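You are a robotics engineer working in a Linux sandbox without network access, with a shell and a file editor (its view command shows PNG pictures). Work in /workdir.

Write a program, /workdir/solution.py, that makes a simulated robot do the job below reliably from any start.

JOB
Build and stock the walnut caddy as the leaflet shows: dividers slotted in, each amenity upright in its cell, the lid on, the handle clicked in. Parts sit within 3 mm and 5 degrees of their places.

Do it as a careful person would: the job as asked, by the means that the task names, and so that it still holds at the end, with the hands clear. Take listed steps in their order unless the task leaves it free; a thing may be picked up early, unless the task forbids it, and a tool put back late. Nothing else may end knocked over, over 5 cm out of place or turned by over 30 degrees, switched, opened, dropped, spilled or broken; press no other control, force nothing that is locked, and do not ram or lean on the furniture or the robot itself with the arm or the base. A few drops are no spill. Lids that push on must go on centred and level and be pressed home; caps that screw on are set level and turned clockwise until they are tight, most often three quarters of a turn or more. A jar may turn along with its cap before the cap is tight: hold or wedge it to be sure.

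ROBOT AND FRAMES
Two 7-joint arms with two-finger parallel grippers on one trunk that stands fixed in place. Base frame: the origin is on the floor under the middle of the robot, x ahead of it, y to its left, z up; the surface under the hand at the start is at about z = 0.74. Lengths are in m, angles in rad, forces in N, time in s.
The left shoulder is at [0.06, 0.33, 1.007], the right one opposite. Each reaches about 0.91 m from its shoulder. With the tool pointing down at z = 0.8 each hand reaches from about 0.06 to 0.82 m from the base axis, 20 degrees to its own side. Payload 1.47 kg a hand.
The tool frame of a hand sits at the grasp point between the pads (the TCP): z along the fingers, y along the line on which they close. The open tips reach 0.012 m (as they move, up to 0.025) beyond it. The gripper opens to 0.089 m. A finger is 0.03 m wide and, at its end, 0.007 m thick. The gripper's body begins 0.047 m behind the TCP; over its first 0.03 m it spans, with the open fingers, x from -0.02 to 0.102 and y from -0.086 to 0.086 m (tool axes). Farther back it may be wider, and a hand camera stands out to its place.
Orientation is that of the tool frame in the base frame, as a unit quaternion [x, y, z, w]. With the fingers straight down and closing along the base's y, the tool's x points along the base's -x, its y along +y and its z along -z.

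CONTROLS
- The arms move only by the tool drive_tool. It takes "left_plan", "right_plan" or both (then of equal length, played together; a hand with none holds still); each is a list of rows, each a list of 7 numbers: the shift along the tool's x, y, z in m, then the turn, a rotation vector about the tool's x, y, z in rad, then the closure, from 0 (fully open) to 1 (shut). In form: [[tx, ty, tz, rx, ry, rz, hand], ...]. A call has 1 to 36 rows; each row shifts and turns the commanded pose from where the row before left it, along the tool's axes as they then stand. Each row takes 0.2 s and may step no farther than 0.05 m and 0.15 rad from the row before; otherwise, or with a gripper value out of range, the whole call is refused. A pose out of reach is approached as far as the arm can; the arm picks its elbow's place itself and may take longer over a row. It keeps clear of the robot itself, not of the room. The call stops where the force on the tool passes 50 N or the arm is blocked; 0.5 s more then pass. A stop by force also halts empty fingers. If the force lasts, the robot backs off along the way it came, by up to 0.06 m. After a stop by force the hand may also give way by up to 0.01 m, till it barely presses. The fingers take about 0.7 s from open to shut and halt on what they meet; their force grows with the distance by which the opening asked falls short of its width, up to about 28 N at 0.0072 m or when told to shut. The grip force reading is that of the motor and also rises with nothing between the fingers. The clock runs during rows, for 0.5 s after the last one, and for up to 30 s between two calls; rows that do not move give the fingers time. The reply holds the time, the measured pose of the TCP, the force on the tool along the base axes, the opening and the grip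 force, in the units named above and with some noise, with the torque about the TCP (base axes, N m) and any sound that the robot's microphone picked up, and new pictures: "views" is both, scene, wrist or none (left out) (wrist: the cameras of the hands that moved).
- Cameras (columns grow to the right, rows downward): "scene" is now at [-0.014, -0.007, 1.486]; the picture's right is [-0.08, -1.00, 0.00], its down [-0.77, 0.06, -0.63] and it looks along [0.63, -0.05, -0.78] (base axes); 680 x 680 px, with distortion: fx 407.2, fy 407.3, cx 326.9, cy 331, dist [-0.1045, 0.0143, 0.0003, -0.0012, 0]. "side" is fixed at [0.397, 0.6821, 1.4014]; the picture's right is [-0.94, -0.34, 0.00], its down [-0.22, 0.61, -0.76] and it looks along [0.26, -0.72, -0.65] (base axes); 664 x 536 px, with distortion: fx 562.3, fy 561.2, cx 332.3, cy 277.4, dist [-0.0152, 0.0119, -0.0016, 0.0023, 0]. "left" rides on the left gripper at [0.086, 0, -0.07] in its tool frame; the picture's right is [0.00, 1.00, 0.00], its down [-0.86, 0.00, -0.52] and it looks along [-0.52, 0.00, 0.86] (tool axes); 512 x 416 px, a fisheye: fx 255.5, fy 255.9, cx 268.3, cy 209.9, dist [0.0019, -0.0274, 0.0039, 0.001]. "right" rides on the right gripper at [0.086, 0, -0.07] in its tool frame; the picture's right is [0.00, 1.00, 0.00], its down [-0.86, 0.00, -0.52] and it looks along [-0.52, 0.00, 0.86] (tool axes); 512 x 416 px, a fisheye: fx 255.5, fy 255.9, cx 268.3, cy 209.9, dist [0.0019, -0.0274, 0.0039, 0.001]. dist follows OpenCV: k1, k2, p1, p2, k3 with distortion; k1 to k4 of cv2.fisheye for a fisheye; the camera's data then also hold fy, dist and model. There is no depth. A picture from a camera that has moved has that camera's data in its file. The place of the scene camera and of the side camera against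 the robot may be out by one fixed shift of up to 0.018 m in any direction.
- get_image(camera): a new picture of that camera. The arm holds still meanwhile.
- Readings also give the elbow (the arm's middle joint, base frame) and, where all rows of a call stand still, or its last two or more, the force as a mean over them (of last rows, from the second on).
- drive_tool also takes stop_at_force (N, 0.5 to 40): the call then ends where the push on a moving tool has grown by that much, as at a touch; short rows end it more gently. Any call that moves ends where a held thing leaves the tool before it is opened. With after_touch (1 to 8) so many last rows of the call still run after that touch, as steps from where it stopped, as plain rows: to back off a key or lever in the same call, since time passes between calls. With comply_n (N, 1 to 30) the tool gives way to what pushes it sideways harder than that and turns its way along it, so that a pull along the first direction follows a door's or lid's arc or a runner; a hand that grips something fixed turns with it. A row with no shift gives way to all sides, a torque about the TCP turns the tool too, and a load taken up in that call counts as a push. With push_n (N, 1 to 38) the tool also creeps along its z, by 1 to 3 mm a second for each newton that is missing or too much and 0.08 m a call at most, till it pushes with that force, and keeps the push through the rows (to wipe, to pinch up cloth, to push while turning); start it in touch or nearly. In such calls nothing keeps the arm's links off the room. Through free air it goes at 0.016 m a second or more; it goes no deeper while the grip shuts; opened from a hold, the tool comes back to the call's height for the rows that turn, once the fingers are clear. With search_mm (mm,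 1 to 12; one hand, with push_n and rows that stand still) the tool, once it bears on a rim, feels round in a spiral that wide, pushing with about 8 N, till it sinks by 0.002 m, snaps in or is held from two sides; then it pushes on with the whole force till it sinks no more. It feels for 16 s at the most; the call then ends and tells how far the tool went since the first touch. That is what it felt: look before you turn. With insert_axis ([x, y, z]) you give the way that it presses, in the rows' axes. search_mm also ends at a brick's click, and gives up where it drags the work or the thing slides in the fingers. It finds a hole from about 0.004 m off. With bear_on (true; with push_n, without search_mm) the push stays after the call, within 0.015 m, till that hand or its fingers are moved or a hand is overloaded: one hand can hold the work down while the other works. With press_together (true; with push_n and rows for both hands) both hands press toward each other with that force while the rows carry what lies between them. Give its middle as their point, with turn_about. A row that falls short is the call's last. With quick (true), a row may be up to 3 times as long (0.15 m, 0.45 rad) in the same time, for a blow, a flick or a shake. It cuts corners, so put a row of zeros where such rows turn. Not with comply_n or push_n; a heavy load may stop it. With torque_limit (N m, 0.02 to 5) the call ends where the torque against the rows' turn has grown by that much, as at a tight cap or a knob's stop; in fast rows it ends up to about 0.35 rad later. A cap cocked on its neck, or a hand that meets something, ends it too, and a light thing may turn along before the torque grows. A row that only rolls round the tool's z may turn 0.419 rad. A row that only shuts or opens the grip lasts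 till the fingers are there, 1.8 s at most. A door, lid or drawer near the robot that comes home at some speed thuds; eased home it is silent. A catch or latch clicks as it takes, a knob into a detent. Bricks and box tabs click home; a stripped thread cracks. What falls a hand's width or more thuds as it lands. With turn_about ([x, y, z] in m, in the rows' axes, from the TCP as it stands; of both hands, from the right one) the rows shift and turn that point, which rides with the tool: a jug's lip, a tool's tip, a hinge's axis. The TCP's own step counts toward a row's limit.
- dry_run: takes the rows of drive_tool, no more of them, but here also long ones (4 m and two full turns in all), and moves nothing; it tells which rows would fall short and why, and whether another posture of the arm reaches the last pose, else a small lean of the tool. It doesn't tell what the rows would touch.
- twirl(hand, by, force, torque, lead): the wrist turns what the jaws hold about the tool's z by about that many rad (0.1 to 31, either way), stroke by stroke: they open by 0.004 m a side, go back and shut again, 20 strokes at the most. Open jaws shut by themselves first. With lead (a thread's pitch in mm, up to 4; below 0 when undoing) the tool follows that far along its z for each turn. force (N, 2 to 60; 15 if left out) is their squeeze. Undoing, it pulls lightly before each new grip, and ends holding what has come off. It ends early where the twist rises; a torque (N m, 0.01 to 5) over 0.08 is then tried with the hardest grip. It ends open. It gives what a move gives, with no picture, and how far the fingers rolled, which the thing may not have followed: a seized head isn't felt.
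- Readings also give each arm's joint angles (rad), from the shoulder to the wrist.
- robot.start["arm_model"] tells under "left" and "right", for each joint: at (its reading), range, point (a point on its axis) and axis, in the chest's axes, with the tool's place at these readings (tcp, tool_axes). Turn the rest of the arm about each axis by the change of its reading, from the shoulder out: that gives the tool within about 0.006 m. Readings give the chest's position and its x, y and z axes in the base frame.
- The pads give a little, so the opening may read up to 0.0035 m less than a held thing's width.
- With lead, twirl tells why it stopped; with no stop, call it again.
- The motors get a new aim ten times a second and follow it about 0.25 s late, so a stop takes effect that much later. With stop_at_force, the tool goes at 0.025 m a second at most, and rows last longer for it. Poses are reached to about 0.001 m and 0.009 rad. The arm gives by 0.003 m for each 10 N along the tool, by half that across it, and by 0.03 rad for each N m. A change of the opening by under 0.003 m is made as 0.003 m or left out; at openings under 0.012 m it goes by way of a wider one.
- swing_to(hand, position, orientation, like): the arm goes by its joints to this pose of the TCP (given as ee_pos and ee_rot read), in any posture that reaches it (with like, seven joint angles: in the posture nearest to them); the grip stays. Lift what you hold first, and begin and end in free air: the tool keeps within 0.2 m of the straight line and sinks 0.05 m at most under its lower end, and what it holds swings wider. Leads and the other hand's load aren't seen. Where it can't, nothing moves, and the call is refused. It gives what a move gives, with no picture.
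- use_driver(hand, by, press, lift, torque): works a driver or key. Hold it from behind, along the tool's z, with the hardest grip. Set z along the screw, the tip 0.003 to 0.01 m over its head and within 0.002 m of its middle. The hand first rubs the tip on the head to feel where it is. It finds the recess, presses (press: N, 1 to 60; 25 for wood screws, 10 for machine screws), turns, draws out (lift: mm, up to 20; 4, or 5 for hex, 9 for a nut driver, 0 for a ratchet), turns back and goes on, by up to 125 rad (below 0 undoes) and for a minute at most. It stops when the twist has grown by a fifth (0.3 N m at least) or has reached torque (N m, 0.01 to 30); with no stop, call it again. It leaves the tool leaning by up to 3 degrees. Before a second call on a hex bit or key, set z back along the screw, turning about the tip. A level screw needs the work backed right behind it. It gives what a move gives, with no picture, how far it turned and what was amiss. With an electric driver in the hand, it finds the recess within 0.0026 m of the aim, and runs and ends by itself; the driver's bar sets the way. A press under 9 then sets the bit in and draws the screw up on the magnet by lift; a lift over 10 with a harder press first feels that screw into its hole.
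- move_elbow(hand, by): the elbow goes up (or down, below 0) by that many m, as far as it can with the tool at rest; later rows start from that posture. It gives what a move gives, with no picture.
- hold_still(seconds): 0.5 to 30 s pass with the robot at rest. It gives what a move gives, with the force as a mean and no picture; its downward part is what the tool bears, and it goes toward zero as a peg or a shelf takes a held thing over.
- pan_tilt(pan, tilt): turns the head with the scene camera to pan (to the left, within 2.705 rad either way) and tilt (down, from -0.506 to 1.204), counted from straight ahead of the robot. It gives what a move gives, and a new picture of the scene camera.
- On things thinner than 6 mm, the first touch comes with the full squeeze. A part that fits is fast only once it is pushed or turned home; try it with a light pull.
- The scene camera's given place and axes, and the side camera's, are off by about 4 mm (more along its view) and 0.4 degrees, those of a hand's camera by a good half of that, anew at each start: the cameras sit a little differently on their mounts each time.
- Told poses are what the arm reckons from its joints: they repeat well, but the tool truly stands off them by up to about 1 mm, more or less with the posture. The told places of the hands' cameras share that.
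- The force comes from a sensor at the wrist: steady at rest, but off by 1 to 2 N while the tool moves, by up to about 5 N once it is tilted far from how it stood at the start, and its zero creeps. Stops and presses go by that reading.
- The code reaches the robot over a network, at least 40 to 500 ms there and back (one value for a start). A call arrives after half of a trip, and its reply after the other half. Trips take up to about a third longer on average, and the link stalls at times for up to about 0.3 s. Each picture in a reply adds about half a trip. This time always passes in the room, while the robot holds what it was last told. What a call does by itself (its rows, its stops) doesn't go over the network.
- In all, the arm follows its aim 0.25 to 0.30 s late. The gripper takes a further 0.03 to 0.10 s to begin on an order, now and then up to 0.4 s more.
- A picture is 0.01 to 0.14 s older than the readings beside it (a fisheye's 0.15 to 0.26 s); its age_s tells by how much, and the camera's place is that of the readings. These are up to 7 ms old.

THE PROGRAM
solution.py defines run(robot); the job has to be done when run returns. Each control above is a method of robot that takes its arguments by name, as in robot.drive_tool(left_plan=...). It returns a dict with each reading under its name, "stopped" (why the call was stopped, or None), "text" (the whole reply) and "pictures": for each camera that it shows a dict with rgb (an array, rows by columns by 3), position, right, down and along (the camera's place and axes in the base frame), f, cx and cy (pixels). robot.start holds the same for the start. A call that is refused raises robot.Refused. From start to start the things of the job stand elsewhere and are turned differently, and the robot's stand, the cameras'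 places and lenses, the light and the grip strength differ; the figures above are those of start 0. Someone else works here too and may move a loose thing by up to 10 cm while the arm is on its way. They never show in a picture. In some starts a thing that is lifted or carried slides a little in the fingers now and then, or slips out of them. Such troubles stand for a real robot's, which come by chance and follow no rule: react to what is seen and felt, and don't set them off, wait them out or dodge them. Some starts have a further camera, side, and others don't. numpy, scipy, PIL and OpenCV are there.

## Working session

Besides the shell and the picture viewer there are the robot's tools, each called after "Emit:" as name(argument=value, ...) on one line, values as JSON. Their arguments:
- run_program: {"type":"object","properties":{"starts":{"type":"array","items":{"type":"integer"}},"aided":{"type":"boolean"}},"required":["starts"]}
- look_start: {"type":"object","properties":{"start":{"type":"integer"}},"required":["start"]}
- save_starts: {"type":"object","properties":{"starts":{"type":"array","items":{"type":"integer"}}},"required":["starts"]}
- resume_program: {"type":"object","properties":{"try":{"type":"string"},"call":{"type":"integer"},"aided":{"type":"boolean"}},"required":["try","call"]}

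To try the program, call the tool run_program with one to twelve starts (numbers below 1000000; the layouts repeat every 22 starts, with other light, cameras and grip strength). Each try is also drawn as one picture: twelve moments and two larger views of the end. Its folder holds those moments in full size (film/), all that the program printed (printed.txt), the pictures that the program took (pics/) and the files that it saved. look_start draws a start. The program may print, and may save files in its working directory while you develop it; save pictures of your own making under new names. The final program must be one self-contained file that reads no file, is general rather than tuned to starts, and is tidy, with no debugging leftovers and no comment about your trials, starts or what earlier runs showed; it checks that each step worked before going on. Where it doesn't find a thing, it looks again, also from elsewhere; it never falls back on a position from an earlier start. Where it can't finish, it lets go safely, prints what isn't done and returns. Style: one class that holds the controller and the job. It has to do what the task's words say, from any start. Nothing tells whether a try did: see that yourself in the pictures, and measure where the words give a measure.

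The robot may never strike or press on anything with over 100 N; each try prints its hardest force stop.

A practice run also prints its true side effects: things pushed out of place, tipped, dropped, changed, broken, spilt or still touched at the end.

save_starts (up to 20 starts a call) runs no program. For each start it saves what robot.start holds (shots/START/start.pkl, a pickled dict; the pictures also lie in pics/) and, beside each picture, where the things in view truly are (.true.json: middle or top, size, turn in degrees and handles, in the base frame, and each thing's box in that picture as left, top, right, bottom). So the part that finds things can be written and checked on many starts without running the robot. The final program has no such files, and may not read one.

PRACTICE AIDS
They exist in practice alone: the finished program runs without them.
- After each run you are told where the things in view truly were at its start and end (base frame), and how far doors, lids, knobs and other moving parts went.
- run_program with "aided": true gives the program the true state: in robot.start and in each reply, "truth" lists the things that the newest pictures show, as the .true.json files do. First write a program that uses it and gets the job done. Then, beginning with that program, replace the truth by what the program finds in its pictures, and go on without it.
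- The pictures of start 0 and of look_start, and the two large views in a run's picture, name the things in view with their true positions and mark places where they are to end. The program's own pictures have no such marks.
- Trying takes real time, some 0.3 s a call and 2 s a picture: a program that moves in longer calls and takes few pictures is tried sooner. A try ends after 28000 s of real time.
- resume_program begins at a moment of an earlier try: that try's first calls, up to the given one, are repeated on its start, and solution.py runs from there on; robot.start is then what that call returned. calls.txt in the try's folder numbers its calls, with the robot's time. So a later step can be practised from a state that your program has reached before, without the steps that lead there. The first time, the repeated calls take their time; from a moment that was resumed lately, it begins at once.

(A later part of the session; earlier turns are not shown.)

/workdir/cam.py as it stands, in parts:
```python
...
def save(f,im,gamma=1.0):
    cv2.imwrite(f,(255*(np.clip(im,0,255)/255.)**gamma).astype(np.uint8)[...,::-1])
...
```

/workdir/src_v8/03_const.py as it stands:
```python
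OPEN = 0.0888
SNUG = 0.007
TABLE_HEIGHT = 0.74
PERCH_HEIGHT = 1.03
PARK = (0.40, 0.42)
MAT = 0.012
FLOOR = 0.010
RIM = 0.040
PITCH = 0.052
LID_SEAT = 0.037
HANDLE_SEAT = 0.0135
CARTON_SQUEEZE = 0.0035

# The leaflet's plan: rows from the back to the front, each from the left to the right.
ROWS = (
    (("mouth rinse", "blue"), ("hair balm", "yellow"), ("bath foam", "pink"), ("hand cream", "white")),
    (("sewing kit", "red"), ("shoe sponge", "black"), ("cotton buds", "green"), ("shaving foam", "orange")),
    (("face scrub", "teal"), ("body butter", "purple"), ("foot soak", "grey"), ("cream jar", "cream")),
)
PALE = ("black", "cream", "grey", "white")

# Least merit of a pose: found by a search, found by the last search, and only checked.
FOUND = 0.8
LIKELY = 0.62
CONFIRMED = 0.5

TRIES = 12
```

```bash
cd /workdir && python - <<'E'
from PIL import Image
ims=[Image.open(f'runs/031_start138/pics/{n}_left.png') for n in (560,564,568,572,576,583)]
W,H=ims[0].size
o=Image.new('RGB',(3*W,2*H))
for k,i in enumerate(ims): o.paste(i,((k%3)*W,(k//3)*H))
o.save('v/a.png')
E
cat src/20_shapes.py
```

```text
# ---------------------------------------------------------------- solids (made in mm, kept in m)

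def box(centre, half, colour="table"):
    return Record(frame=pose(np.array(centre) * MM), half=np.array(half) * MM,
                  round=False, colour=colour)


def rod(start, end, radius, colour="table"):
    start, end = np.array(start) * MM, np.array(end) * MM
    axis = unit(end - start)
    side = unit(np.cross(Y if abs(axis[1]) < 0.9 else X, axis))
    frame = pose((start + end) / 2, np.column_stack([side, np.cross(axis, side), axis]))
    half = np.array([radius * MM, radius * MM, np.linalg.norm(end - start) / 2])
    return Record(frame=frame, half=half, round=True, colour=colour)


def drum(radius, low, high, colour):
    return rod((0, 0, low), (0, 0, high), radius, colour)


def placed(solids, frame):
    return [Record(**{**vars(solid), "frame": frame @ solid.frame}) for solid in solids]


def line(start, end, step=3.0):
    """Points along a straight edge, each followed by the edge's direction."""
    start, end = np.array(start, float), np.array(end, float)
    count = max(6, int(np.linalg.norm(end - start) / step))
    points = start + (np.arange(count)[:, None] + 0.5) / count * (end - start)
    return np.hstack([points * MM, np.tile(unit(end - start), (count, 1))])


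def ring(radius, height, centre=(0, 0)):
    angle = np.linspace(0, 2 * np.pi, int(2.5 * radius) + 8, endpoint=False)
    out = np.column_stack([np.cos(angle), np.sin(angle), 0 * angle])
    return np.hstack([(out * radius + [*centre, height]) * MM, np.cross(Z, out)])


def rectangle(a, b, height, step=3.0):
    corners = [(a, b, height), (-a, b, height), (-a, -b, height), (a, -b, height)]
    return np.vstack([line(corners[k - 1], corners[k], step) for k in range(4)])


def block_edges(a, b, height):
    uprights = [line((x, y, 0), (x, y, height)) for x in (-a, a) for y in (-b, b)]
    return [rectangle(a, b, 0), rectangle(a, b, height), *uprights]


def surface(solid, step):
    """Points spread over a solid's surface."""
    counts = np.ceil(2 * solid.half / step).astype(int) + 1
    cube = lattice(*(np.linspace(-1, 1, n) for n in counts))
    cube = cube[np.abs(cube).max(1) > 0.999]
    if solid.round:
        cube[:, :2] = unit(cube[:, :2]) * np.abs(cube[:, :2]).max(1, keepdims=True)
    return apply(solid.frame, cube * solid.half)


def make_hold(width, height, lean=0, depth=0, shift=0, roll=0, cost=0.0, rough=False, aside=0):
    """The tool in a shape's frame, closing along its y, with the tips this deep past a point and aside from it.

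    In a rough hold the tips feel for the ground, and the thing may turn between them.
    """
    point = np.array([shift, 0, height]) * MM
    frame = turned(tool(point, 0, lean * DEG), X * roll * DEG, point)
    frame = frame @ pose((aside * MM, 0, depth * MM - fingertip(width * MM)))
    return Record(width=width * MM, tool=frame, cost=cost, rough=rough)


def top_holds(width, height):
    return [make_hold(width, height, lean) for lean in (0, 10, -10, 20, -20, 30, -30)]


def side_holds(width, high, middle, low):
    """Holds for a thing that lies or is upside down: to stand it up, to move it or to lay it down."""
    holds = [make_hold(width, 11, lean, cost=0.5) for lean in (160, 180, 200)]
    for height, leans in ((high, (35, 45, 55, 70)), (middle, (90, 110, 130)), (low, (110, 125, 135, 145))):
        for lean, side in product(leans, (-1, 1)):
            slant = abs(90 - lean) * DEG
            depth = min(11, (13.5 - 15 * np.sin(slant)) / np.cos(slant))
            holds.append(make_hold(width, height, side * lean, depth, cost=0.5))
    return holds


def squeeze_holds(shape, frame):
    """Holds straight from above on a divider that has fallen over: on all of it, or on its upper half."""
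    roll = np.arctan2(frame[2, 1], frame[2, 2])
    sine, cosine = abs(np.sin(roll)), abs(np.cos(roll))
    spans = [(15, short) for short in (-5, 1, 2.5, 2.5 + 12 * cosine ** 2)]
    spans += [(half, short) for half in (10, 7) for short in (1, 2.5) if cosine > 0.35]
    holds = []
    for (half, short), lean, shift, side in product(spans, (0, 12, -12, 25, -25),
                                                    spread(0.75, 0.25) * shape.half[0] / MM, (-1, 1)):
        height = 15 + (15 - half) * np.sign(frame[2, 2])
        bottom = (half * cosine + 2 * sine - 15 * np.sin(abs(lean) * DEG)) / np.cos(lean * DEG)
        cost = abs(shift) / 80 + abs(lean) / 25 + short / 5 + (15 - half) / 5
        holds.append(make_hold(2 * half * sine + 4 * cosine, height, lean, bottom - short, shift, side * roll / DEG,
                               cost, rough=True))
    return holds


def end_holds(shape):
    """Holds from all round on the very ends of a small thing, with the middle or a corner of the pads."""
    low, high, length = shape.solids[0], shape.solids[-1], 2 * shape.half[2] / MM
    holds = []
    for (solid, height), lean, aside in product(((low, 6), (high, length - 6)), range(-165, 181, 15), (0, -10, 10)):
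        for shift in [0] if solid.round else [0, 11]:
            hold = make_hold(2 * solid.half[1] / MM, height, lean, 3, shift, cost=abs(aside) / 20, aside=aside)
            parts = gripper(round(hold.width / MM))
            if clearance(apply(hold.tool, parts.cloud), shape.solids, parts.room) > -1.5 * MM:
                holds.append(hold)
    if length < 50:
        holds += [make_hold(length, length / 2, 0, depth, roll=90, cost=-depth / 10) for depth in (0, -6, -11.5)]
    return holds


def spare_holds(shape, frame):
    """Holds for a thing that has come to rest where its usual holds don't fit."""
    if shape.kind == "handle":
        return [make_hold(18 if abs(shift) < 50 else 7, 136, lean, depth, shift, side * roll,
                          (14 - depth + abs(shift) / 6) / 5, rough=True)
                for lean, depth, shift, roll, side in product((0, -20, 20), (14, 7, 4, 1.5), (0, -30, 30, -72, 72),
                                                              range(45, 136, 15), (-1, 1))]
    return squeeze_holds(shape, frame) if shape.kind == "divider" else end_holds(shape)


def relay_holds(width, height, shift, depths):
    """Holds on a long thing that lies flat, which leave its middle free for the other hand."""
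    return [make_hold(width, height, 0, depth, along * shift, roll, cost=-depth / 5, rough=True)
            for depth in depths for along in (-1, 1) for roll in (-90, 90)]


def make_marks(points, normals, level):
    """Points that show detail on one half of a shape only, and the contrast that tells them from plain."""
    return Record(points=points * MM, normals=np.broadcast_to(normals, points.shape), level=level)


def print_marks(height):
    points = lattice(spread(11, 1), spread(11, 1), [height])
    return make_marks(points[np.hypot(points[:, 0], points[:, 1]) < 11], Z, 0.0095)


def make_shape(kind, solids, edges, holds=(), symmetry=24, tilts=(0,), marks=None, relays=(), core=None):
    """tilts: at which it may come to rest; core: the point that a search goes by."""
    cloud = np.vstack([surface(solid, 5 * MM) for solid in solids])
    low, high = cloud.min(0), cloud.max(0)
    middle = (high + low) / 2
    return Record(kind=kind, solids=solids, edges=np.vstack(edges), cloud=cloud, holds=holds, symmetry=symmetry,
                  tilts=tilts, marks=marks, relays=relays, half=(high - low) / 2, middle=middle,
                  core=middle if core is None else core)


def bottle_shape(colour):
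    solids = [drum(17, 0, 11, colour), drum(17, 11, 47, "label"), drum(17, 47, 63, colour),
              drum(14, 63, 70, colour), drum(10.7, 70, 92, colour)]
    edges = [ring(16, 0), ring(17, 11), ring(17, 47), ring(10.3, 92)]
    return make_shape("bottle", solids, edges, top_holds(21.4, 77) + side_holds(34, 46, 33, 14), 24, (0, 90, 180))


def carton_shape(colour):
    return make_shape("carton", [box((0, 0, 33), (18, 18, 33), colour)], block_edges(18, 18, 66),
                      top_holds(36, 55) + side_holds(36, 42, 33, 22), 4, (0, 90, 180), print_marks(66))


def pot_shape(colour):
    solids = [drum(17.7, 0, 34, colour), drum(19, 34, 46, colour)]
    return make_shape("pot", solids, [ring(17.2, 0), ring(18.7, 46)],
                      top_holds(38, 35) + side_holds(38, 27, 32, 17), 24, (0, 90, 180), print_marks(46))


def jar_shape(colour):
    mouth = make_marks(np.vstack([ring(radius, 44)[:, :3] / MM for radius in (14, 15)]), Z, 0.028)
    return make_shape("jar", [drum(19, 0, 44, colour)], [ring(18.7, 0), ring(18.8, 44), ring(16, 44)],
                      top_holds(38, 34) + side_holds(38, 24, 22, 18), 24, (0, 90, 180), mouth)


def lid_shape():
    solids = [drum(15, 0, 5, "wood"), drum(18.5, 5, 12, "wood"), drum(6.8, 12, 27, "wood")]
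    holds = [make_hold(15, 14 + 8 * np.sin(abs(lean) * DEG), lean, aside=-7 * np.sign(lean))
             for lean in (0, 10, -10, 20, -20)]
    holds += [make_hold(37, 8.5, side * lean, 4, cost=1.0) for lean in (75, 90, 105, 130, 155) for side in (-1, 1)]
    return make_shape("lid", solids, [ring(18.3, 5), ring(18.3, 12), ring(6.6, 27)], holds, 24, (0, 55, 128, 180))


def divider_shape(length, slots, slot_height):
    solids = [box((0, 0, 15), (length / 2, 2, 15), "wood")]
    holds = [make_hold(4, 13, lean, shift=shift, cost=abs(shift) / 30)
             for lean in (0, 15, -15, 28, -28, 38, -38) for shift in (0, 26, -26)]
    points = lattice(np.add.outer(slots, spread(4, 1)).ravel(), (-2, 2), slot_height + spread(3, 1))
    return make_shape("divider", solids, block_edges(length / 2, 2, 30), holds, 2, (0, 45, 90, 135),
                      make_marks(points, unit(points * Y), 0.02), relay_holds(30, 15, 50, (8, 1, -0.5)))


def handle_shape():
    solids = []
    for side in (-1, 1):
        bends = [(side * (98.5 + 20 * np.cos(a)), 0, 116 + 20 * np.sin(a))
                 for a in np.linspace(0, np.pi / 2, 4)]
        points = [(side * 118.5, 0, 0), *bends, (side * 50, 0, 136)]
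        solids += [rod(a, b, 3.5, "brass") for a, b in zip(points, points[1:])]
    solids.append(rod((-50, 0, 136), (50, 0, 136), 9, "walnut"))
    ends = [line((x, -3, 145), (x, 3, 145)) for x in (-50, 50)]
    holds = [make_hold(18, 136, lean, 16, roll=roll)
             for lean in (0, 15, -15) for roll in (0, 12, -12, 22, -22, 32, -32)]
    return make_shape("handle", solids, ends, holds, 2, (0, 30, -30, 55, -55, 75, -75, 88, -88),
                      relays=relay_holds(18, 136, 44, (14, 7, 5)), core=Z * 0.136)


def tray_shape():
    solids = [box((0, 0, 5), (85, 111, 5), "walnut")]
    edges = [rectangle(85, 111, 40), rectangle(76, 102, 40)]
    for side in (-1, 1):
        solids += [box((side * 80.5, 0, 25), (4.5, 111, 15), "walnut"),
                   box((0, side * 106.5, 25), (76, 4.5, 15), "walnut"),
                   rod((0, side * 118.5, 4), (0, side * 118.5, 40), 7.5, "brass")]
    return make_shape("tray", solids, edges)


def leaflet_shape():
    """A card that leans back over its foot, from the middle of its fold."""
    lean = pose(rotation=turn(Y * 27 * DEG))
    solids = placed([box((1.5, 0, 152), (2.5, 211, 152), "paper")], lean) + [box((75, 0, 1), (75, 210, 1), "paper")]
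    corners = apply(lean, [(0, -210, 0), (0, -210, 304), (0, 210, 304), (0, 210, 0)])
    return make_shape("leaflet", solids, [line(corners[k - 1], corners[k], 6) for k in range(4)])


def alike(shape, frame):
    """The poses that a shape's symmetry makes the same as this one."""
    if shape.symmetry > 4:
        level = heading(frame[2, :3]) if abs(frame[2, 2]) < 0.99 else 0
        frame = frame @ pose(rotation=turn(Z * level))
    return [frame @ pose(rotation=turn(Z * 2 * np.pi * k / shape.symmetry)) for k in range(shape.symmetry)]


def misfit(shape, frame, goal):
    """How far a shape's middle is from where it would be at a goal, and by what angle it is off."""
    offset = np.linalg.norm(apply(frame, shape.middle) - apply(goal, shape.middle))
    if shape.symmetry > 4:
        return offset, np.arccos(np.clip(frame[:3, 2] @ goal[:3, 2], -1, 1))
    return offset, min(np.linalg.norm(turn_between(frame, twin)) for twin in alike(shape, goal))


def is_long(shape):
    return shape.symmetry == 2


def tilt_of(frame):
    return np.arccos(np.clip(frame[2, 2], -1, 1))


def upended(shape, frame):
    return frame @ turned(np.eye(4), X * np.pi, shape.middle)


def resting(shape, tilt, yaw, slope=0.0):
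    """The pose of a shape that rests on a level top with its core over the origin. Long ones tilt sideways."""
    rotation = turn(Z * yaw) @ turn(Y * slope) @ turn((X if is_long(shape) else Y) * tilt)
    return pose(-(rotation @ shape.core) * [1, 1, 0] - Z * (shape.cloud @ rotation[2]).min(), rotation)


def resting_poses(shape, tilt, yaw):
    """The ways in which a shape can rest at a tilt in degrees that look different."""
    if is_long(shape):
        return [resting(shape, tilt * DEG, yaw, slope * DEG) for slope in (0, -10, 10)]
    if tilt % 180:
        yaws = np.arange(0, 180 if shape.marks else 360, 22.5)
    else:
        yaws = np.arange(0, 90, 18) if shape.kind == "carton" else [0]
    return [resting(shape, tilt * DEG, yaw * DEG) for yaw in yaws]


def section(shape, tilt):
    """At what height a level slice best shows a shape that rests at this tilt, and half the size of the cut."""
    if not is_long(shape):
        return 0.002 if shape.kind == "lid" else 0.016, shape.half[:2]
    frame = resting(shape, tilt * DEG, 0)
    near = shape.cloud[np.linalg.norm((shape.cloud - shape.core)[:, 1:], axis=1) < 0.016]
    return apply(frame, shape.core)[2], np.abs(apply(frame, near)[:, :2]).max(0)


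def fingertip(gap):
    """How far the fingertips reach beyond the TCP at this opening."""
    return np.sqrt(0.055 ** 2 - (gap / 2 - 0.009) ** 2) - 0.030


@lru_cache(maxsize=None)
def gripper(gap_mm):
    """The gripper's solids in the tool frame, and points on them with the room each one needs."""
    tip, inner = fingertip(gap_mm * MM) / MM, gap_mm / 2
    parts = [(box((0, 0, -53), (25, 52, 8)), 4), (box((0, 0, -106), (37, 52, 45)), 6),
             (box((68, 0, -77), (38, 18, 15)), 6), (box((-42, 0, -94), (13, 15, 19)), 6),
             (rod((0, 0, -290), (0, 0, -150), 46), 10)]
    for side in (-1, 1):
        for top, bottom, wide, thick, room in ((40, 0, 30, 7.3, 0), (9, 4, 18, 10.5, 0), (40, 9, 18, 13.3, 0),
                                               (50, 40, 30, 24, 2), (60, 50, 30, 36, 3), (80, 60, 30, 47, 4)):
            centre = (0, side * (inner + thick / 2), tip - (top + bottom) / 2)
            parts.append((box(centre, (wide / 2, thick / 2, (top - bottom) / 2)), room))
    clouds = [surface(solid, (4 + 1.5 * room) * MM) for solid, room in parts]
    rooms = [np.full(len(cloud), room * MM) for cloud, (_, room) in zip(clouds, parts)]
    return Record(solids=[solid for solid, _ in parts], cloud=np.vstack(clouds),
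                  room=np.concatenate(rooms))


def distance(points, solid):
    local = np.abs((points - solid.frame[:3, 3]) @ solid.frame[:3, :3])
    if solid.round:
        local[:, 0], local[:, 1] = np.hypot(local[:, 0], local[:, 1]), 0
    over = local - solid.half
    return np.linalg.norm(np.maximum(over, 0), axis=1) + np.minimum(over.max(1), 0)


def clearance(points, solids, room=0.0, enough=0.03):
    """Least distance from points to solids; more than enough is not told apart."""
    room = np.broadcast_to(room, len(points))
    low, high = points.min(0), points.max(0)
    least = enough
    for solid in solids:
        reach = np.abs(solid.frame[:3, :3]) @ solid.half + max(least, 0) + 0.01
        centre = solid.frame[:3, 3]
        if (centre + reach > low).all() and (centre - reach < high).all():
            near = np.flatnonzero(points[:, 2] < centre[2] + reach[2])
            near = near[(np.abs(points[near] - centre) < reach).all(1)]
            if len(near):
                least = min(least, (distance(points[near], solid) - room[near]).min())
    return least


def cast(eye, rays, solids, grow=0.0):
    """Distance along each ray to the first solid that it meets, and that solid's index."""
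    depth, which = np.full(len(rays), np.inf), np.full(len(rays), -1)
    for index, solid in enumerate(solids):
        half, offset = solid.half + grow, solid.frame[:3, 3] - eye
        spare = offset @ offset - half @ half
        near = np.flatnonzero(rays @ offset > (np.sqrt(spare) if spare > 0 else -9))
        if not len(near):
            continue
        origin, way = -offset @ solid.frame[:3, :3], rays[near] @ solid.frame[:3, :3] + 1e-9
        middle, span = -origin / way, half / np.abs(way)
        if solid.round:
            flat = way[:, 0] ** 2 + way[:, 1] ** 2
            closest = -(way[:, :2] @ origin[:2]) / flat
            chord = closest ** 2 - (origin[:2] @ origin[:2] - half[0] ** 2) / flat
            middle[:, :2] = closest[:, None]
            span[:, :2] = (np.sign(chord) * np.sqrt(np.abs(chord)))[:, None]
        enter, leave = (middle - span).max(1), (middle + span).min(1)
        hit = (enter < leave) & (enter > 0) & (enter < depth[near])
        depth[near[hit]], which[near[hit]] = enter[hit], index
    return depth, which


def workbench():
    """Table, mat and walls, about the place where the tray stands at first."""
    return ([box((12, 0, -62), (400, 900, 50)), box((52, -22, -30), (162, 339, 30))],
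            [box((462, 0, 400), (50, 900, 600)), box((0, -800, 400), (900, 50, 600))])


def holder(shape):
    """What a divider or the handle stands in at first."""
    reach, half = (118.5, (11, 4, 17.5)) if shape.kind == "handle" else (shape.half[0] / MM - 22, (6, 4, 4.5))
    return [box((x, y, half[2]), half, "wood") for x in (-reach, reach) for y in (-6.5, 6.5)]
```

View /workdir/v/a.png

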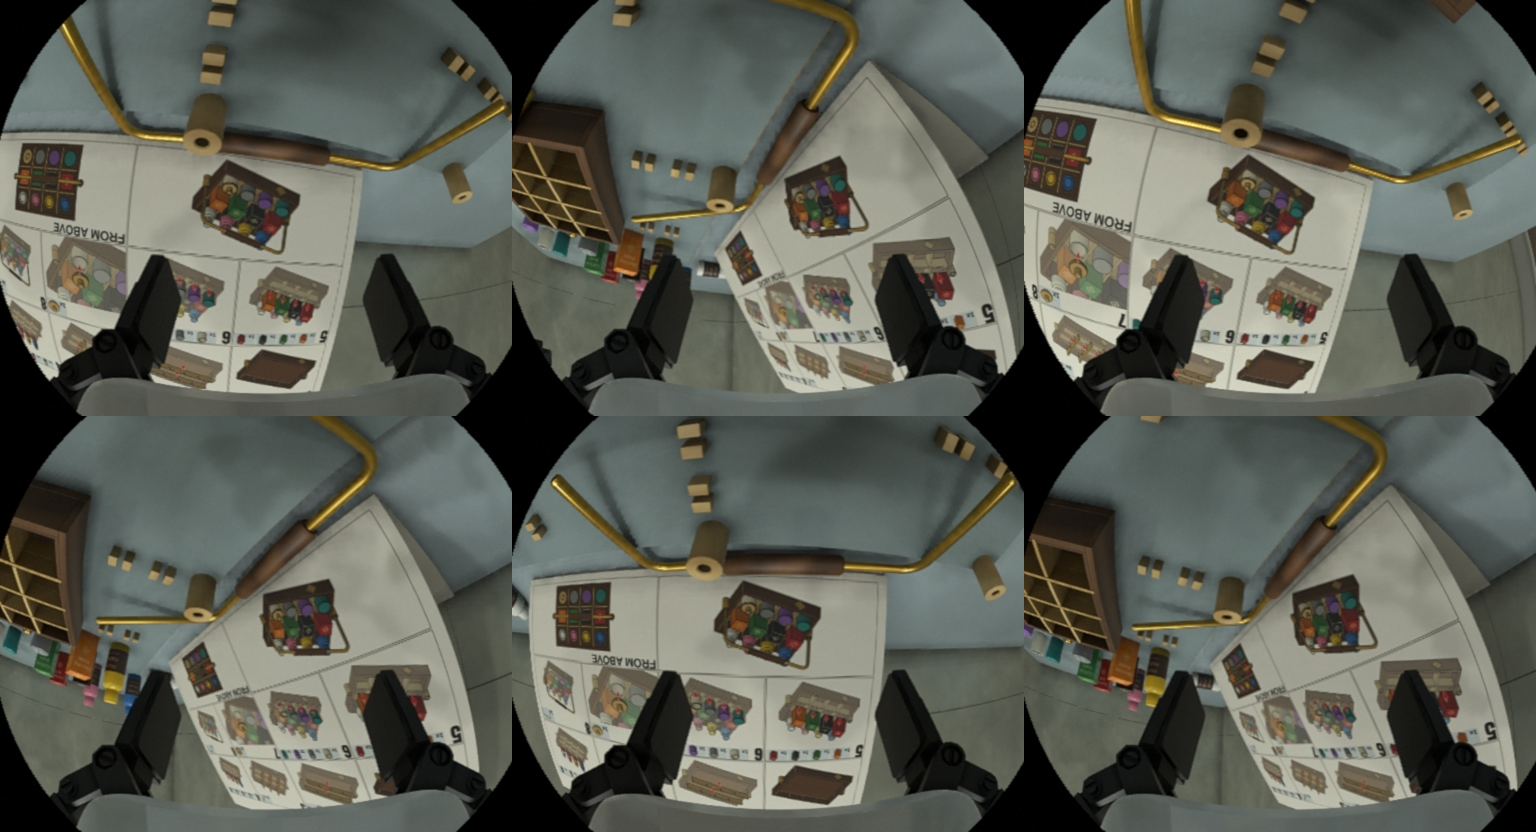

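```bash
cd /workdir && cat src/00_head.py src/03_const.py src/50_class.py; cat dev.py; ls runs/031_start138 | head -40
```

```text
"""Builds and stocks the walnut amenity caddy with two arms and their hand cameras."""

import heapq
from functools import lru_cache
from itertools import product
from types import SimpleNamespace as Record

import cv2
import numpy as np
from scipy import ndimage
from scipy.spatial.transform import Rotation

MM = 0.001
DEG = np.pi / 180
HANDS = ("left", "right")
OPEN = 0.0888
SNUG = 0.007
TABLE_HEIGHT = 0.74
PERCH_HEIGHT = 1.03
PARK = (0.40, 0.42)
MEETINGS = ((0.38, 0.88), (0.33, 0.89), (0.43, 0.90))
MAT = 0.012
FLOOR = 0.010
RIM = 0.040
PITCH = 0.052
LID_SEAT = 0.037
HANDLE_SEAT = 0.0135
CARTON_SQUEEZE = 0.0035

# The leaflet's plan: rows from the back to the front, each from the left to the right.
ROWS = (
    (("mouth rinse", "blue"), ("hair balm", "yellow"), ("bath foam", "pink"), ("hand cream", "white")),
    (("sewing kit", "red"), ("shoe sponge", "black"), ("cotton buds", "green"), ("shaving foam", "orange")),
    (("face scrub", "teal"), ("body butter", "purple"), ("foot soak", "grey"), ("cream jar", "cream")),
)
PALE = ("black", "cream", "grey", "white")

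# Least merit of a pose: found by a search, found by the last search, and only checked.
FOUND = 0.8
LIKELY = 0.62
CONFIRMED = 0.5

TRIES = 18


# ---------------------------------------------------------------- the controller

def first(results):
    return next(filter(None, results), None)


def other_hand(hand):
    return HANDS[hand == "left"]


class CaddyBuilder:
    """The controller of both arms and the job."""

    def __init__(self, robot):
        self.robot = robot
        self.reading = dict(robot.start)
        axes = Rotation.from_matrix(np.array(robot.start["chest axes"]).T).as_matrix()
        chest = pose(robot.start["chest position"], axes)
        self.arms = {hand: make_arm(robot.start["arm_model"][hand], chest) for hand in HANDS}
        self.aim = {hand: self.tool_pose(hand) for hand in HANDS}
        self.asked_gap = dict.fromkeys(HANDS, OPEN)
        self.mount = {hand: np.zeros(6) for hand in HANDS}
        self.table_colour = {}
        self.parked = set()
        self.snaps = 0
        self.station = None
        self.tops = [box((570, 0, TABLE_HEIGHT / MM - 50), (400, 900, 50))]
        self.fixtures = []

        self.tray = self.make_thing("tray", tray_shape())
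        long, short = divider_shape(209, (-52, 0, 52), 24), divider_shape(157, (-26, 26), 6)
        self.dividers = [self.make_thing("long divider", long, (x * PITCH, 0, FLOOR), 90) for x in (-0.5, 0.5)]
        self.dividers += [self.make_thing("short divider", short, (0, y * PITCH, FLOOR)) for y in (-1, 0, 1)]
        shapes = [bottle_shape] * 4 + [carton_shape] * 4 + [pot_shape] * 3 + [jar_shape]
        self.amenities = []
        for (row, column), shape in zip(product(range(3), range(4)), shapes):
            name, colour = ROWS[row][column]
            cell = ((1 - row) * PITCH, (1.5 - column) * PITCH, FLOOR)
            self.amenities.append(self.make_thing(name, shape(colour), cell))
        self.jar = self.amenities[-1]
        self.lid = self.make_thing("lid", lid_shape(), self.jar.place[:3, 3] + Z * LID_SEAT)
        self.handle = self.make_thing("handle", handle_shape(), (0, 0, HANDLE_SEAT), 90)
        self.leaflet = self.make_thing("leaflet", leaflet_shape())
        self.steps = [*self.dividers, *self.amenities[:8], self.jar, *self.amenities[8:11], self.lid, self.handle]
        self.things = [self.tray, self.leaflet, *self.steps]

    @staticmethod
    def make_thing(name, shape, position=(0, 0, 0), yaw=0):
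        """place: where it belongs on the tray; pose: where it was last; sure: that it is still there."""
        return Record(name=name, shape=shape, place=pose(position, turn(Z * yaw * DEG)), pose=None, sure=False,
                      hand=None, grip=None, width=None, done=False, tries=0, misses=0, setbacks=[])

    def lose(self, thing):
        """Gives up a thing's pose. It stays an obstacle, set down where it was, until it is found."""
        if thing.hand:
            thing.pose = at_height(thing.pose, min(thing.pose[2, 3], self.station[2, 3] + RIM))
        thing.sure, thing.hand, thing.done = False, None, False

    def solids(self, hand, without=None, doubtful=True):
        """Everything known that is in this hand's way, but for one thing and what it holds."""
        other = other_hand(hand)
        found = self.tops + self.fixtures
        for thing in self.things:
            if thing is not without and thing.pose is not None and thing.hand != hand and (thing.sure or doubtful):
                found += placed(thing.shape.solids, thing.pose)
        if self.load(other):
            links = forward(self.arms[other], self.joints(other))[1][0] / MM
            found += placed(gripper(round(self.gap(other) / MM)).solids, self.tool_pose(other))
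            found += [rod(links[3], links[5], 90), rod(links[5], links[6], 90)]
        return found

    # ------------------------------------------------------------ moving

    def tool_pose(self, hand):
        rotation = Rotation.from_quat(self.reading[hand + "_ee_rot"]).as_matrix()
        return pose(self.reading[hand + "_ee_pos"], rotation)

    def joints(self, hand):
        return np.array([self.reading[hand + "_joint angles"]])

    def gap(self, hand):
        return self.reading[hand + "_finger_gap"]

    def force(self, hand):
        return np.array(self.reading[hand + "_ft_force"])

    def torque(self, hand):
        return np.array(self.reading[hand + "_ft_torque"])

    def load(self, hand):
        return next((thing for thing in self.things if thing.hand == hand), None)

    def holds(self, hand):
        return self.gap(hand) > self.asked_gap[hand] + 1.5 * MM

    def play(self, hand, rows, **options):
        """Runs rows of a shift and a turn each. Tells whether they ran to their end."""
        closure = float(np.clip(1 - self.asked_gap[hand] / OPEN, 0, 1))
        rows = [[*map(float, row), closure] for row in rows]
        self.parked.discard(hand)
        load = self.load(hand)
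        for k in range(0, len(rows), 36):
            reply = self.robot.drive_tool(**{hand + "_plan": rows[k:k + 36]}, **options)
            self.reading.update(reply)
            self.snaps += "snap" in reply["text"]
            if load:
                load.pose = self.tool_pose(hand) @ load.grip
                if "left the tool" in (reply["stopped"] or "") or not self.holds(hand):
                    self.lose(load)
            if reply["stopped"] or "out of reach" in reply["text"] or (load and not load.hand):
                self.aim[hand] = self.tool_pose(hand)
                return False
        return True

    def drive(self, hand, path, step=0.04, angle=0.13, **options):
        """Takes the tool along straight ways through these poses and lets it come to rest."""
        poses = [self.aim[hand], *along([self.aim[hand], *path], step, angle)]
        moves = [invert(a) @ b for a, b in zip(poses, poses[1:])]
        rows = [[*move[:3, 3], *Rotation.from_matrix(move[:3, :3]).as_rotvec()] for move in moves]
        self.aim[hand] = path[-1]
        return self.play(hand, rows + [[0] * 6] * 2, **options)

    def feel_to(self, hand, goal, force, step=5 * MM):
        """Moves straight to a pose, ending at a touch. Tells whether it met nothing."""
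        return self.drive(hand, [goal], step=step, angle=0.03, stop_at_force=force)

    def set_gap(self, hand, gap):
        if abs(gap - self.asked_gap[hand]) > 0.5 * MM:
            self.asked_gap[hand] = gap
            self.play(hand, [[0] * 6] * 3)

    def swing(self, hand, goal, posture):
        try:
            self.reading.update(self.robot.swing_to(
                hand=hand, position=goal[:3, 3].tolist(), like=posture.tolist(),
                orientation=Rotation.from_matrix(goal[:3, :3]).as_quat().tolist()))
        except self.robot.Refused:
            return False
        self.parked.discard(hand)
        arrived = not self.reading["stopped"] and np.linalg.norm((self.tool_pose(hand) - goal)[:3, 3]) < 3 * MM
        self.aim[hand] = goal if arrived else self.tool_pose(hand)
        return arrived

    # ------------------------------------------------------------ planning ways

    @staticmethod
    def room(poses, gap, solids, load=None):
        """Least clearance of the gripper, and of points that ride with it, over some poses."""
        parts = gripper(round(gap / MM))
        cloud, room = parts.cloud, parts.room
        if load is not None:
            cloud, room = np.vstack([cloud, load]), np.concatenate([room, np.zeros(len(load))])
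        return clearance(np.vstack([apply(p, cloud) for p in poses]), solids, np.tile(room, len(poses)))

    def route(self, start, goal, gap, solids, load=None):
        """The lowest way from one tool pose to another that passes clear of everything."""
        for height in np.arange(min(start[2, 3], goal[2, 3]), PERCH_HEIGHT + 0.05, 0.012):
            ends = [at_height(end, max(height, end[2, 3])) for end in (start, goal)]
            if all(self.room([end], gap, solids, load) > 0.012 for end in ends) and \
                    self.room(along(ends, 0.02, 0.15), gap, solids, load) > 0.012:
                return [start, *ends, goal]
        return None

    def entry(self, hand, path, gap, solids):
        """A way from a perch to the start of a path, and postures there that can follow both."""
        arm = self.arms[hand]
        if max(overreach(arm, p) for p in path) > 0:
            return None
        top = perch(arm, path[0])
        joints = postures(arm, top)
        if not len(joints) or ease(arm, joints, [top, *path]).max() < 0 or self.room([top], OPEN, solids) < 0.027:
            return None
        way = self.route(top, path[0], gap, solids)
        if way is None:
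            return None
        spare = ease(arm, joints, way + path[1:])
        order = np.argsort(0.04 * np.abs(joints - self.joints(hand)).sum(1) - spare)
        return Record(way=way, postures=joints[order[spare[order] > 0]]) if spare.max() > 0 else None

    def rise(self, hand):
        """Takes the hand up to a perch."""
        for _ in range(3):
            here = self.aim[hand]
            top = perch(self.arms[hand], here)
            if here[2, 3] > PERCH_HEIGHT - 0.035 and here[0, 3] < 0.63:
                return
            way = self.route(here, top, self.gap(hand), self.solids(hand)) or [at_height(here, PERCH_HEIGHT), top]
            self.drive(hand, way)

    def swing_is_clear(self, hand, posture):
        arm, joints = self.arms[hand], np.linspace(self.joints(hand)[0], posture, 25)
        links = link_room(arm, joints)
        return (links.min() >= min(0, links[0] - 0.05)
                and self.room(forward(arm, joints)[0], self.gap(hand), self.solids(hand)) > 0.025)

    def enter(self, hand, path, gap):
        """Brings the empty hand to the start of a path, in a posture that can follow all of it."""
        arm = self.arms[hand]
        if not self.load(other_hand(hand)):
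            self.park(other_hand(hand))
        way = self.route(self.aim[hand], path[0], max(gap, self.gap(hand)), self.solids(hand))
        if way is None or ease(arm, self.joints(hand), way + path[1:])[0] < 0.15:
            entry = self.entry(hand, path, gap, self.solids(hand))
            if entry is None:
                return False
            self.rise(hand)
            way = entry.way
            if not any(self.swing_is_clear(hand, p) and self.swing(hand, way[0], p) for p in entry.postures):
                return False
        self.asked_gap[hand] = gap
        return self.drive(hand, way[1:])

    def park(self, hand):
        """Takes the hand out to its own side. Where no swing is clear, it first goes straight that way."""
        arm = self.arms[hand]
        goal = overhead(arm, PARK[0], PARK[1] * side_of(arm))
        joints = postures(arm, goal)
        for _ in range(5):
            if hand in self.parked:
                return
            self.rise(hand)
            merit = ease(arm, joints, [goal, goal]) - 0.04 * np.abs(joints - self.joints(hand)).sum(1)
            if any(self.swing_is_clear(hand, p) and self.swing(hand, goal, p) for p in joints[np.argsort(-merit)]):
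                self.parked.add(hand)
            else:
                self.drive(hand, [shifted(self.aim[hand], unit((goal - self.aim[hand])[:3, 3]) * 0.08)])
        raise RuntimeError(f"the {hand} arm can't get clear")
import glob,json,pickle,os,sys,time
for _f in sorted(glob.glob('/workdir/src/[0-4]*.py')): exec(compile(open(_f).read(),_f,'exec'))
np.set_printoptions(precision=4,suppress=True,linewidth=200)
MOUNT=pose([0.086,0,-0.07],Rotation.from_matrix(np.array([[0,1,0],[-0.8556,0,-0.5176],[-0.5176,0,0.8556]]).T).as_matrix())
def loadview(f,gap=0.0888,err=None):
    d=json.load(open(f+'.json')); d['rgb']=cv2.imread(f+'.png')[...,::-1].copy()
    v=make_view(f.split('_')[-1],d,None,gap); v.tool=v.told@invert(MOUNT); v.name=f; v.rgb=d['rgb']
    if err is not None: v.frame=v.told@pose(err[:3],turn(err[3:]))
    return v
def canvas(v,scale=2,gamma=0.7):
    im=255*(np.clip(v.image,0,255)/255.)**gamma
    return cv2.resize(im.astype(np.uint8),None,fx=scale,fy=scale,interpolation=cv2.INTER_CUBIC)
def dots(im,v,P,scale=2,col=(255,255,0),r=8):
    for u in (project(v,P)+0.5)*scale-0.5:
        cv2.circle(im,(int(round(u[0]*16)),int(round(u[1]*16))),r,col,-1,cv2.LINE_AA,4)
    return im
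def show(ims,out='/workdir/v/a.png',cols=2,rot=False):
    ims=[cv2.rotate(i,cv2.ROTATE_180) if rot else i for i in ims]
    while len(ims)%cols: ims.append(ims[0]*0)
    cv2.imwrite(out,np.vstack([np.hstack(ims[i:i+cols]) for i in range(0,len(ims),cols)])[...,::-1])
def desc(T):
    if T is None: return 'None'
    z=T[:3,2]; return '[%.4f %.4f %.4f] tilt %.1f az %.0f yaw %.1f'%(*T[:3,3],np.degrees(np.arccos(np.clip(z[2],-1,1))),np.degrees(heading(z)),np.degrees(heading(T[:3,0])))
def pd(p):
    if p is None: return 'None'
    f=lambda e:'(sl%.0f w%.1f r%.1f)'%(np.degrees(np.arccos(np.clip(-e.tool[2,2],-1,1))),e.winding,e.room*1000)
    return '%s %s>%s c%.1f g%.0f'%(p.hand[0],f(p.source),f(p.target),p.cost,(p.gap-p.hold.width)*1000)
def true_pose(t,sh):
    R=turn(Z*t['yaw']*DEG)@turn(X*t['tilt']*DEG)
    if sh.kind=='carton' and t['tilt']>45: R=turn(Z*t['yaw']*DEG)@turn(Y*t['tilt']*DEG)
    return pose(np.array(t['centre'])-R@sh.middle,R)
_src=''.join(open(_f).read() for _f in sorted(glob.glob('/workdir/src/[5-8]*.py')))
open('/workdir/v/_cls.py','w').write(_src); exec(compile(_src,'/workdir/v/_cls.py','exec'))
def fresh(i=0): return CaddyBuilder(Record(start=pickle.load(open(f'/workdir/shots/{i}/start.pkl','rb'))))
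def adopt(j,st):
    """take a pickled state over into a job made by the present code"""
    for k,v in st.items():
        if k in ('reading','arms','aim','asked_gap','mount','table_colour','parked','station'): setattr(j,k,v)
    j.order=[]; left=list(j.things)
    for b in st['things']:
        a=left.pop([x.name for x in left].index(b.name)); j.order.append(a)
        for k in vars(a):
            if k not in ('name','shape','place') and hasattr(b,k): setattr(a,k,getattr(b,k))
    if j.station is not None:
        j.tops,j.fixtures=(placed(s,j.station) for s in workbench())
        j.fixtures+=[s for s in st['fixtures'] if s.colour=='wood']
        if j.leaflet.pose is None: j.leaflet.pose,j.leaflet.sure=j.station@pose((0.24,-0.005,-MAT)),True
def loadrun(run,state=None):
    M=pickle.load(open(f'/workdir/runs/{run}/metas.pkl','rb'))
    j=fresh(); adopt(j,M['state'] if state is None else pickle.load(open(f'/workdir/runs/{run}/state_{state:03d}.pkl','rb'))); j.metas=M['metas']; j.run=run
    files={h:[f[:-5] for f in sorted(glob.glob(f'/workdir/runs/{run}/pics/*_{h}.json'),key=lambda f:int(os.path.basename(f).split('_')[0])) if '/000_' not in f] for h in HANDS}
    def view(n):
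        m=j.metas[n]; ks=[k for k in j.metas if j.metas[k]['hand']==m['hand']]; fs=files[m['hand']]
        if len(fs)>=len(ks): f=fs[ks.index(n)-len(ks)]
        else:
            d=[np.linalg.norm(np.array(json.load(open(f+'.json'))['position'])-(m['tool']@MOUNT)[:3,3])+1e-6*abs(i-ks.index(n)) for i,f in enumerate(fs)]
            if min(d)>0.002: return None
            f=fs[int(np.argmin(d))]
        v=loadview(f,m['gap'],j.mount[m['hand']]); v.tool=m['tool']; v.n=n; classify(v,j.table_colour[m['hand']]); return v
    j.view=view
    return j
def overlay(j,v,scale=1,things=None):
    im=canvas(v,scale)
    for t in things or j.things:
        if t.pose is None: continue
        j.screen_for(t,[v]); p,_=outline(t.shape,t.pose,v.frame[:3,3]); dots(im,v,p[unblocked(v,p,project(v,p))][::(2 if scale==1 else 1)],scale,r=6)
    im=cv2.rotate(im,cv2.ROTATE_180); cv2.putText(im,str(v.n),(5,20),0,0.7,(0,255,255),2); return im
def crop(j,v,t,frame=None,r=(40,40),s=5,pal=None,over=True,at=None,gamma=0.7):
    frame=t.pose if frame is None else frame
    u=project(v,apply(frame,t.shape.middle if at is None else at)); j.screen_for(t,[v]); im=canvas(v,s,gamma)
    if pal:
        px=lattice(np.arange(v.image.shape[0]*1.),np.arange(v.image.shape[1]*1.))[:,::-1]
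        im=cv2.resize(np.uint8(255*np.dstack([likeness(v,list(COLOURS).index(c),px).reshape(v.image.shape[:2]) for c in pal]).clip(0,1)),None,fx=s,fy=s,interpolation=cv2.INTER_NEAREST)
    if over:
        p,_=outline(t.shape,frame,v.frame[:3,3]); dots(im,v,p[unblocked(v,p,project(v,p))],s,r=14,col=(255,0,255))
    im=cv2.getRectSubPix(im,(2*r[0]*s,2*r[1]*s),(float(u[0]*s),float(u[1]*s)))
    im=cv2.rotate(im,cv2.ROTATE_180); cv2.putText(im,str(v.n),(5,20),0,0.7,(0,255,255),2); return im
def at_view(j,n):
    """set the job's things as they were believed at picture n"""
    for t,s in zip(j.order,j.metas[n]['things']): t.pose,t.hand,t.grip,t.sure,t.done=s
    return j.view(n)
log=print
calls.txt
film
film.png
log.txt
metas.pkl
pics
printed.txt
solution.py
state_055.pkl
state_080.pkl
state_110.pkl
state_119.pkl
state_183.pkl
state_190.pkl
state_223.pkl
state_231.pkl
state_267.pkl
state_273.pkl
state_303.pkl
state_310.pkl
```

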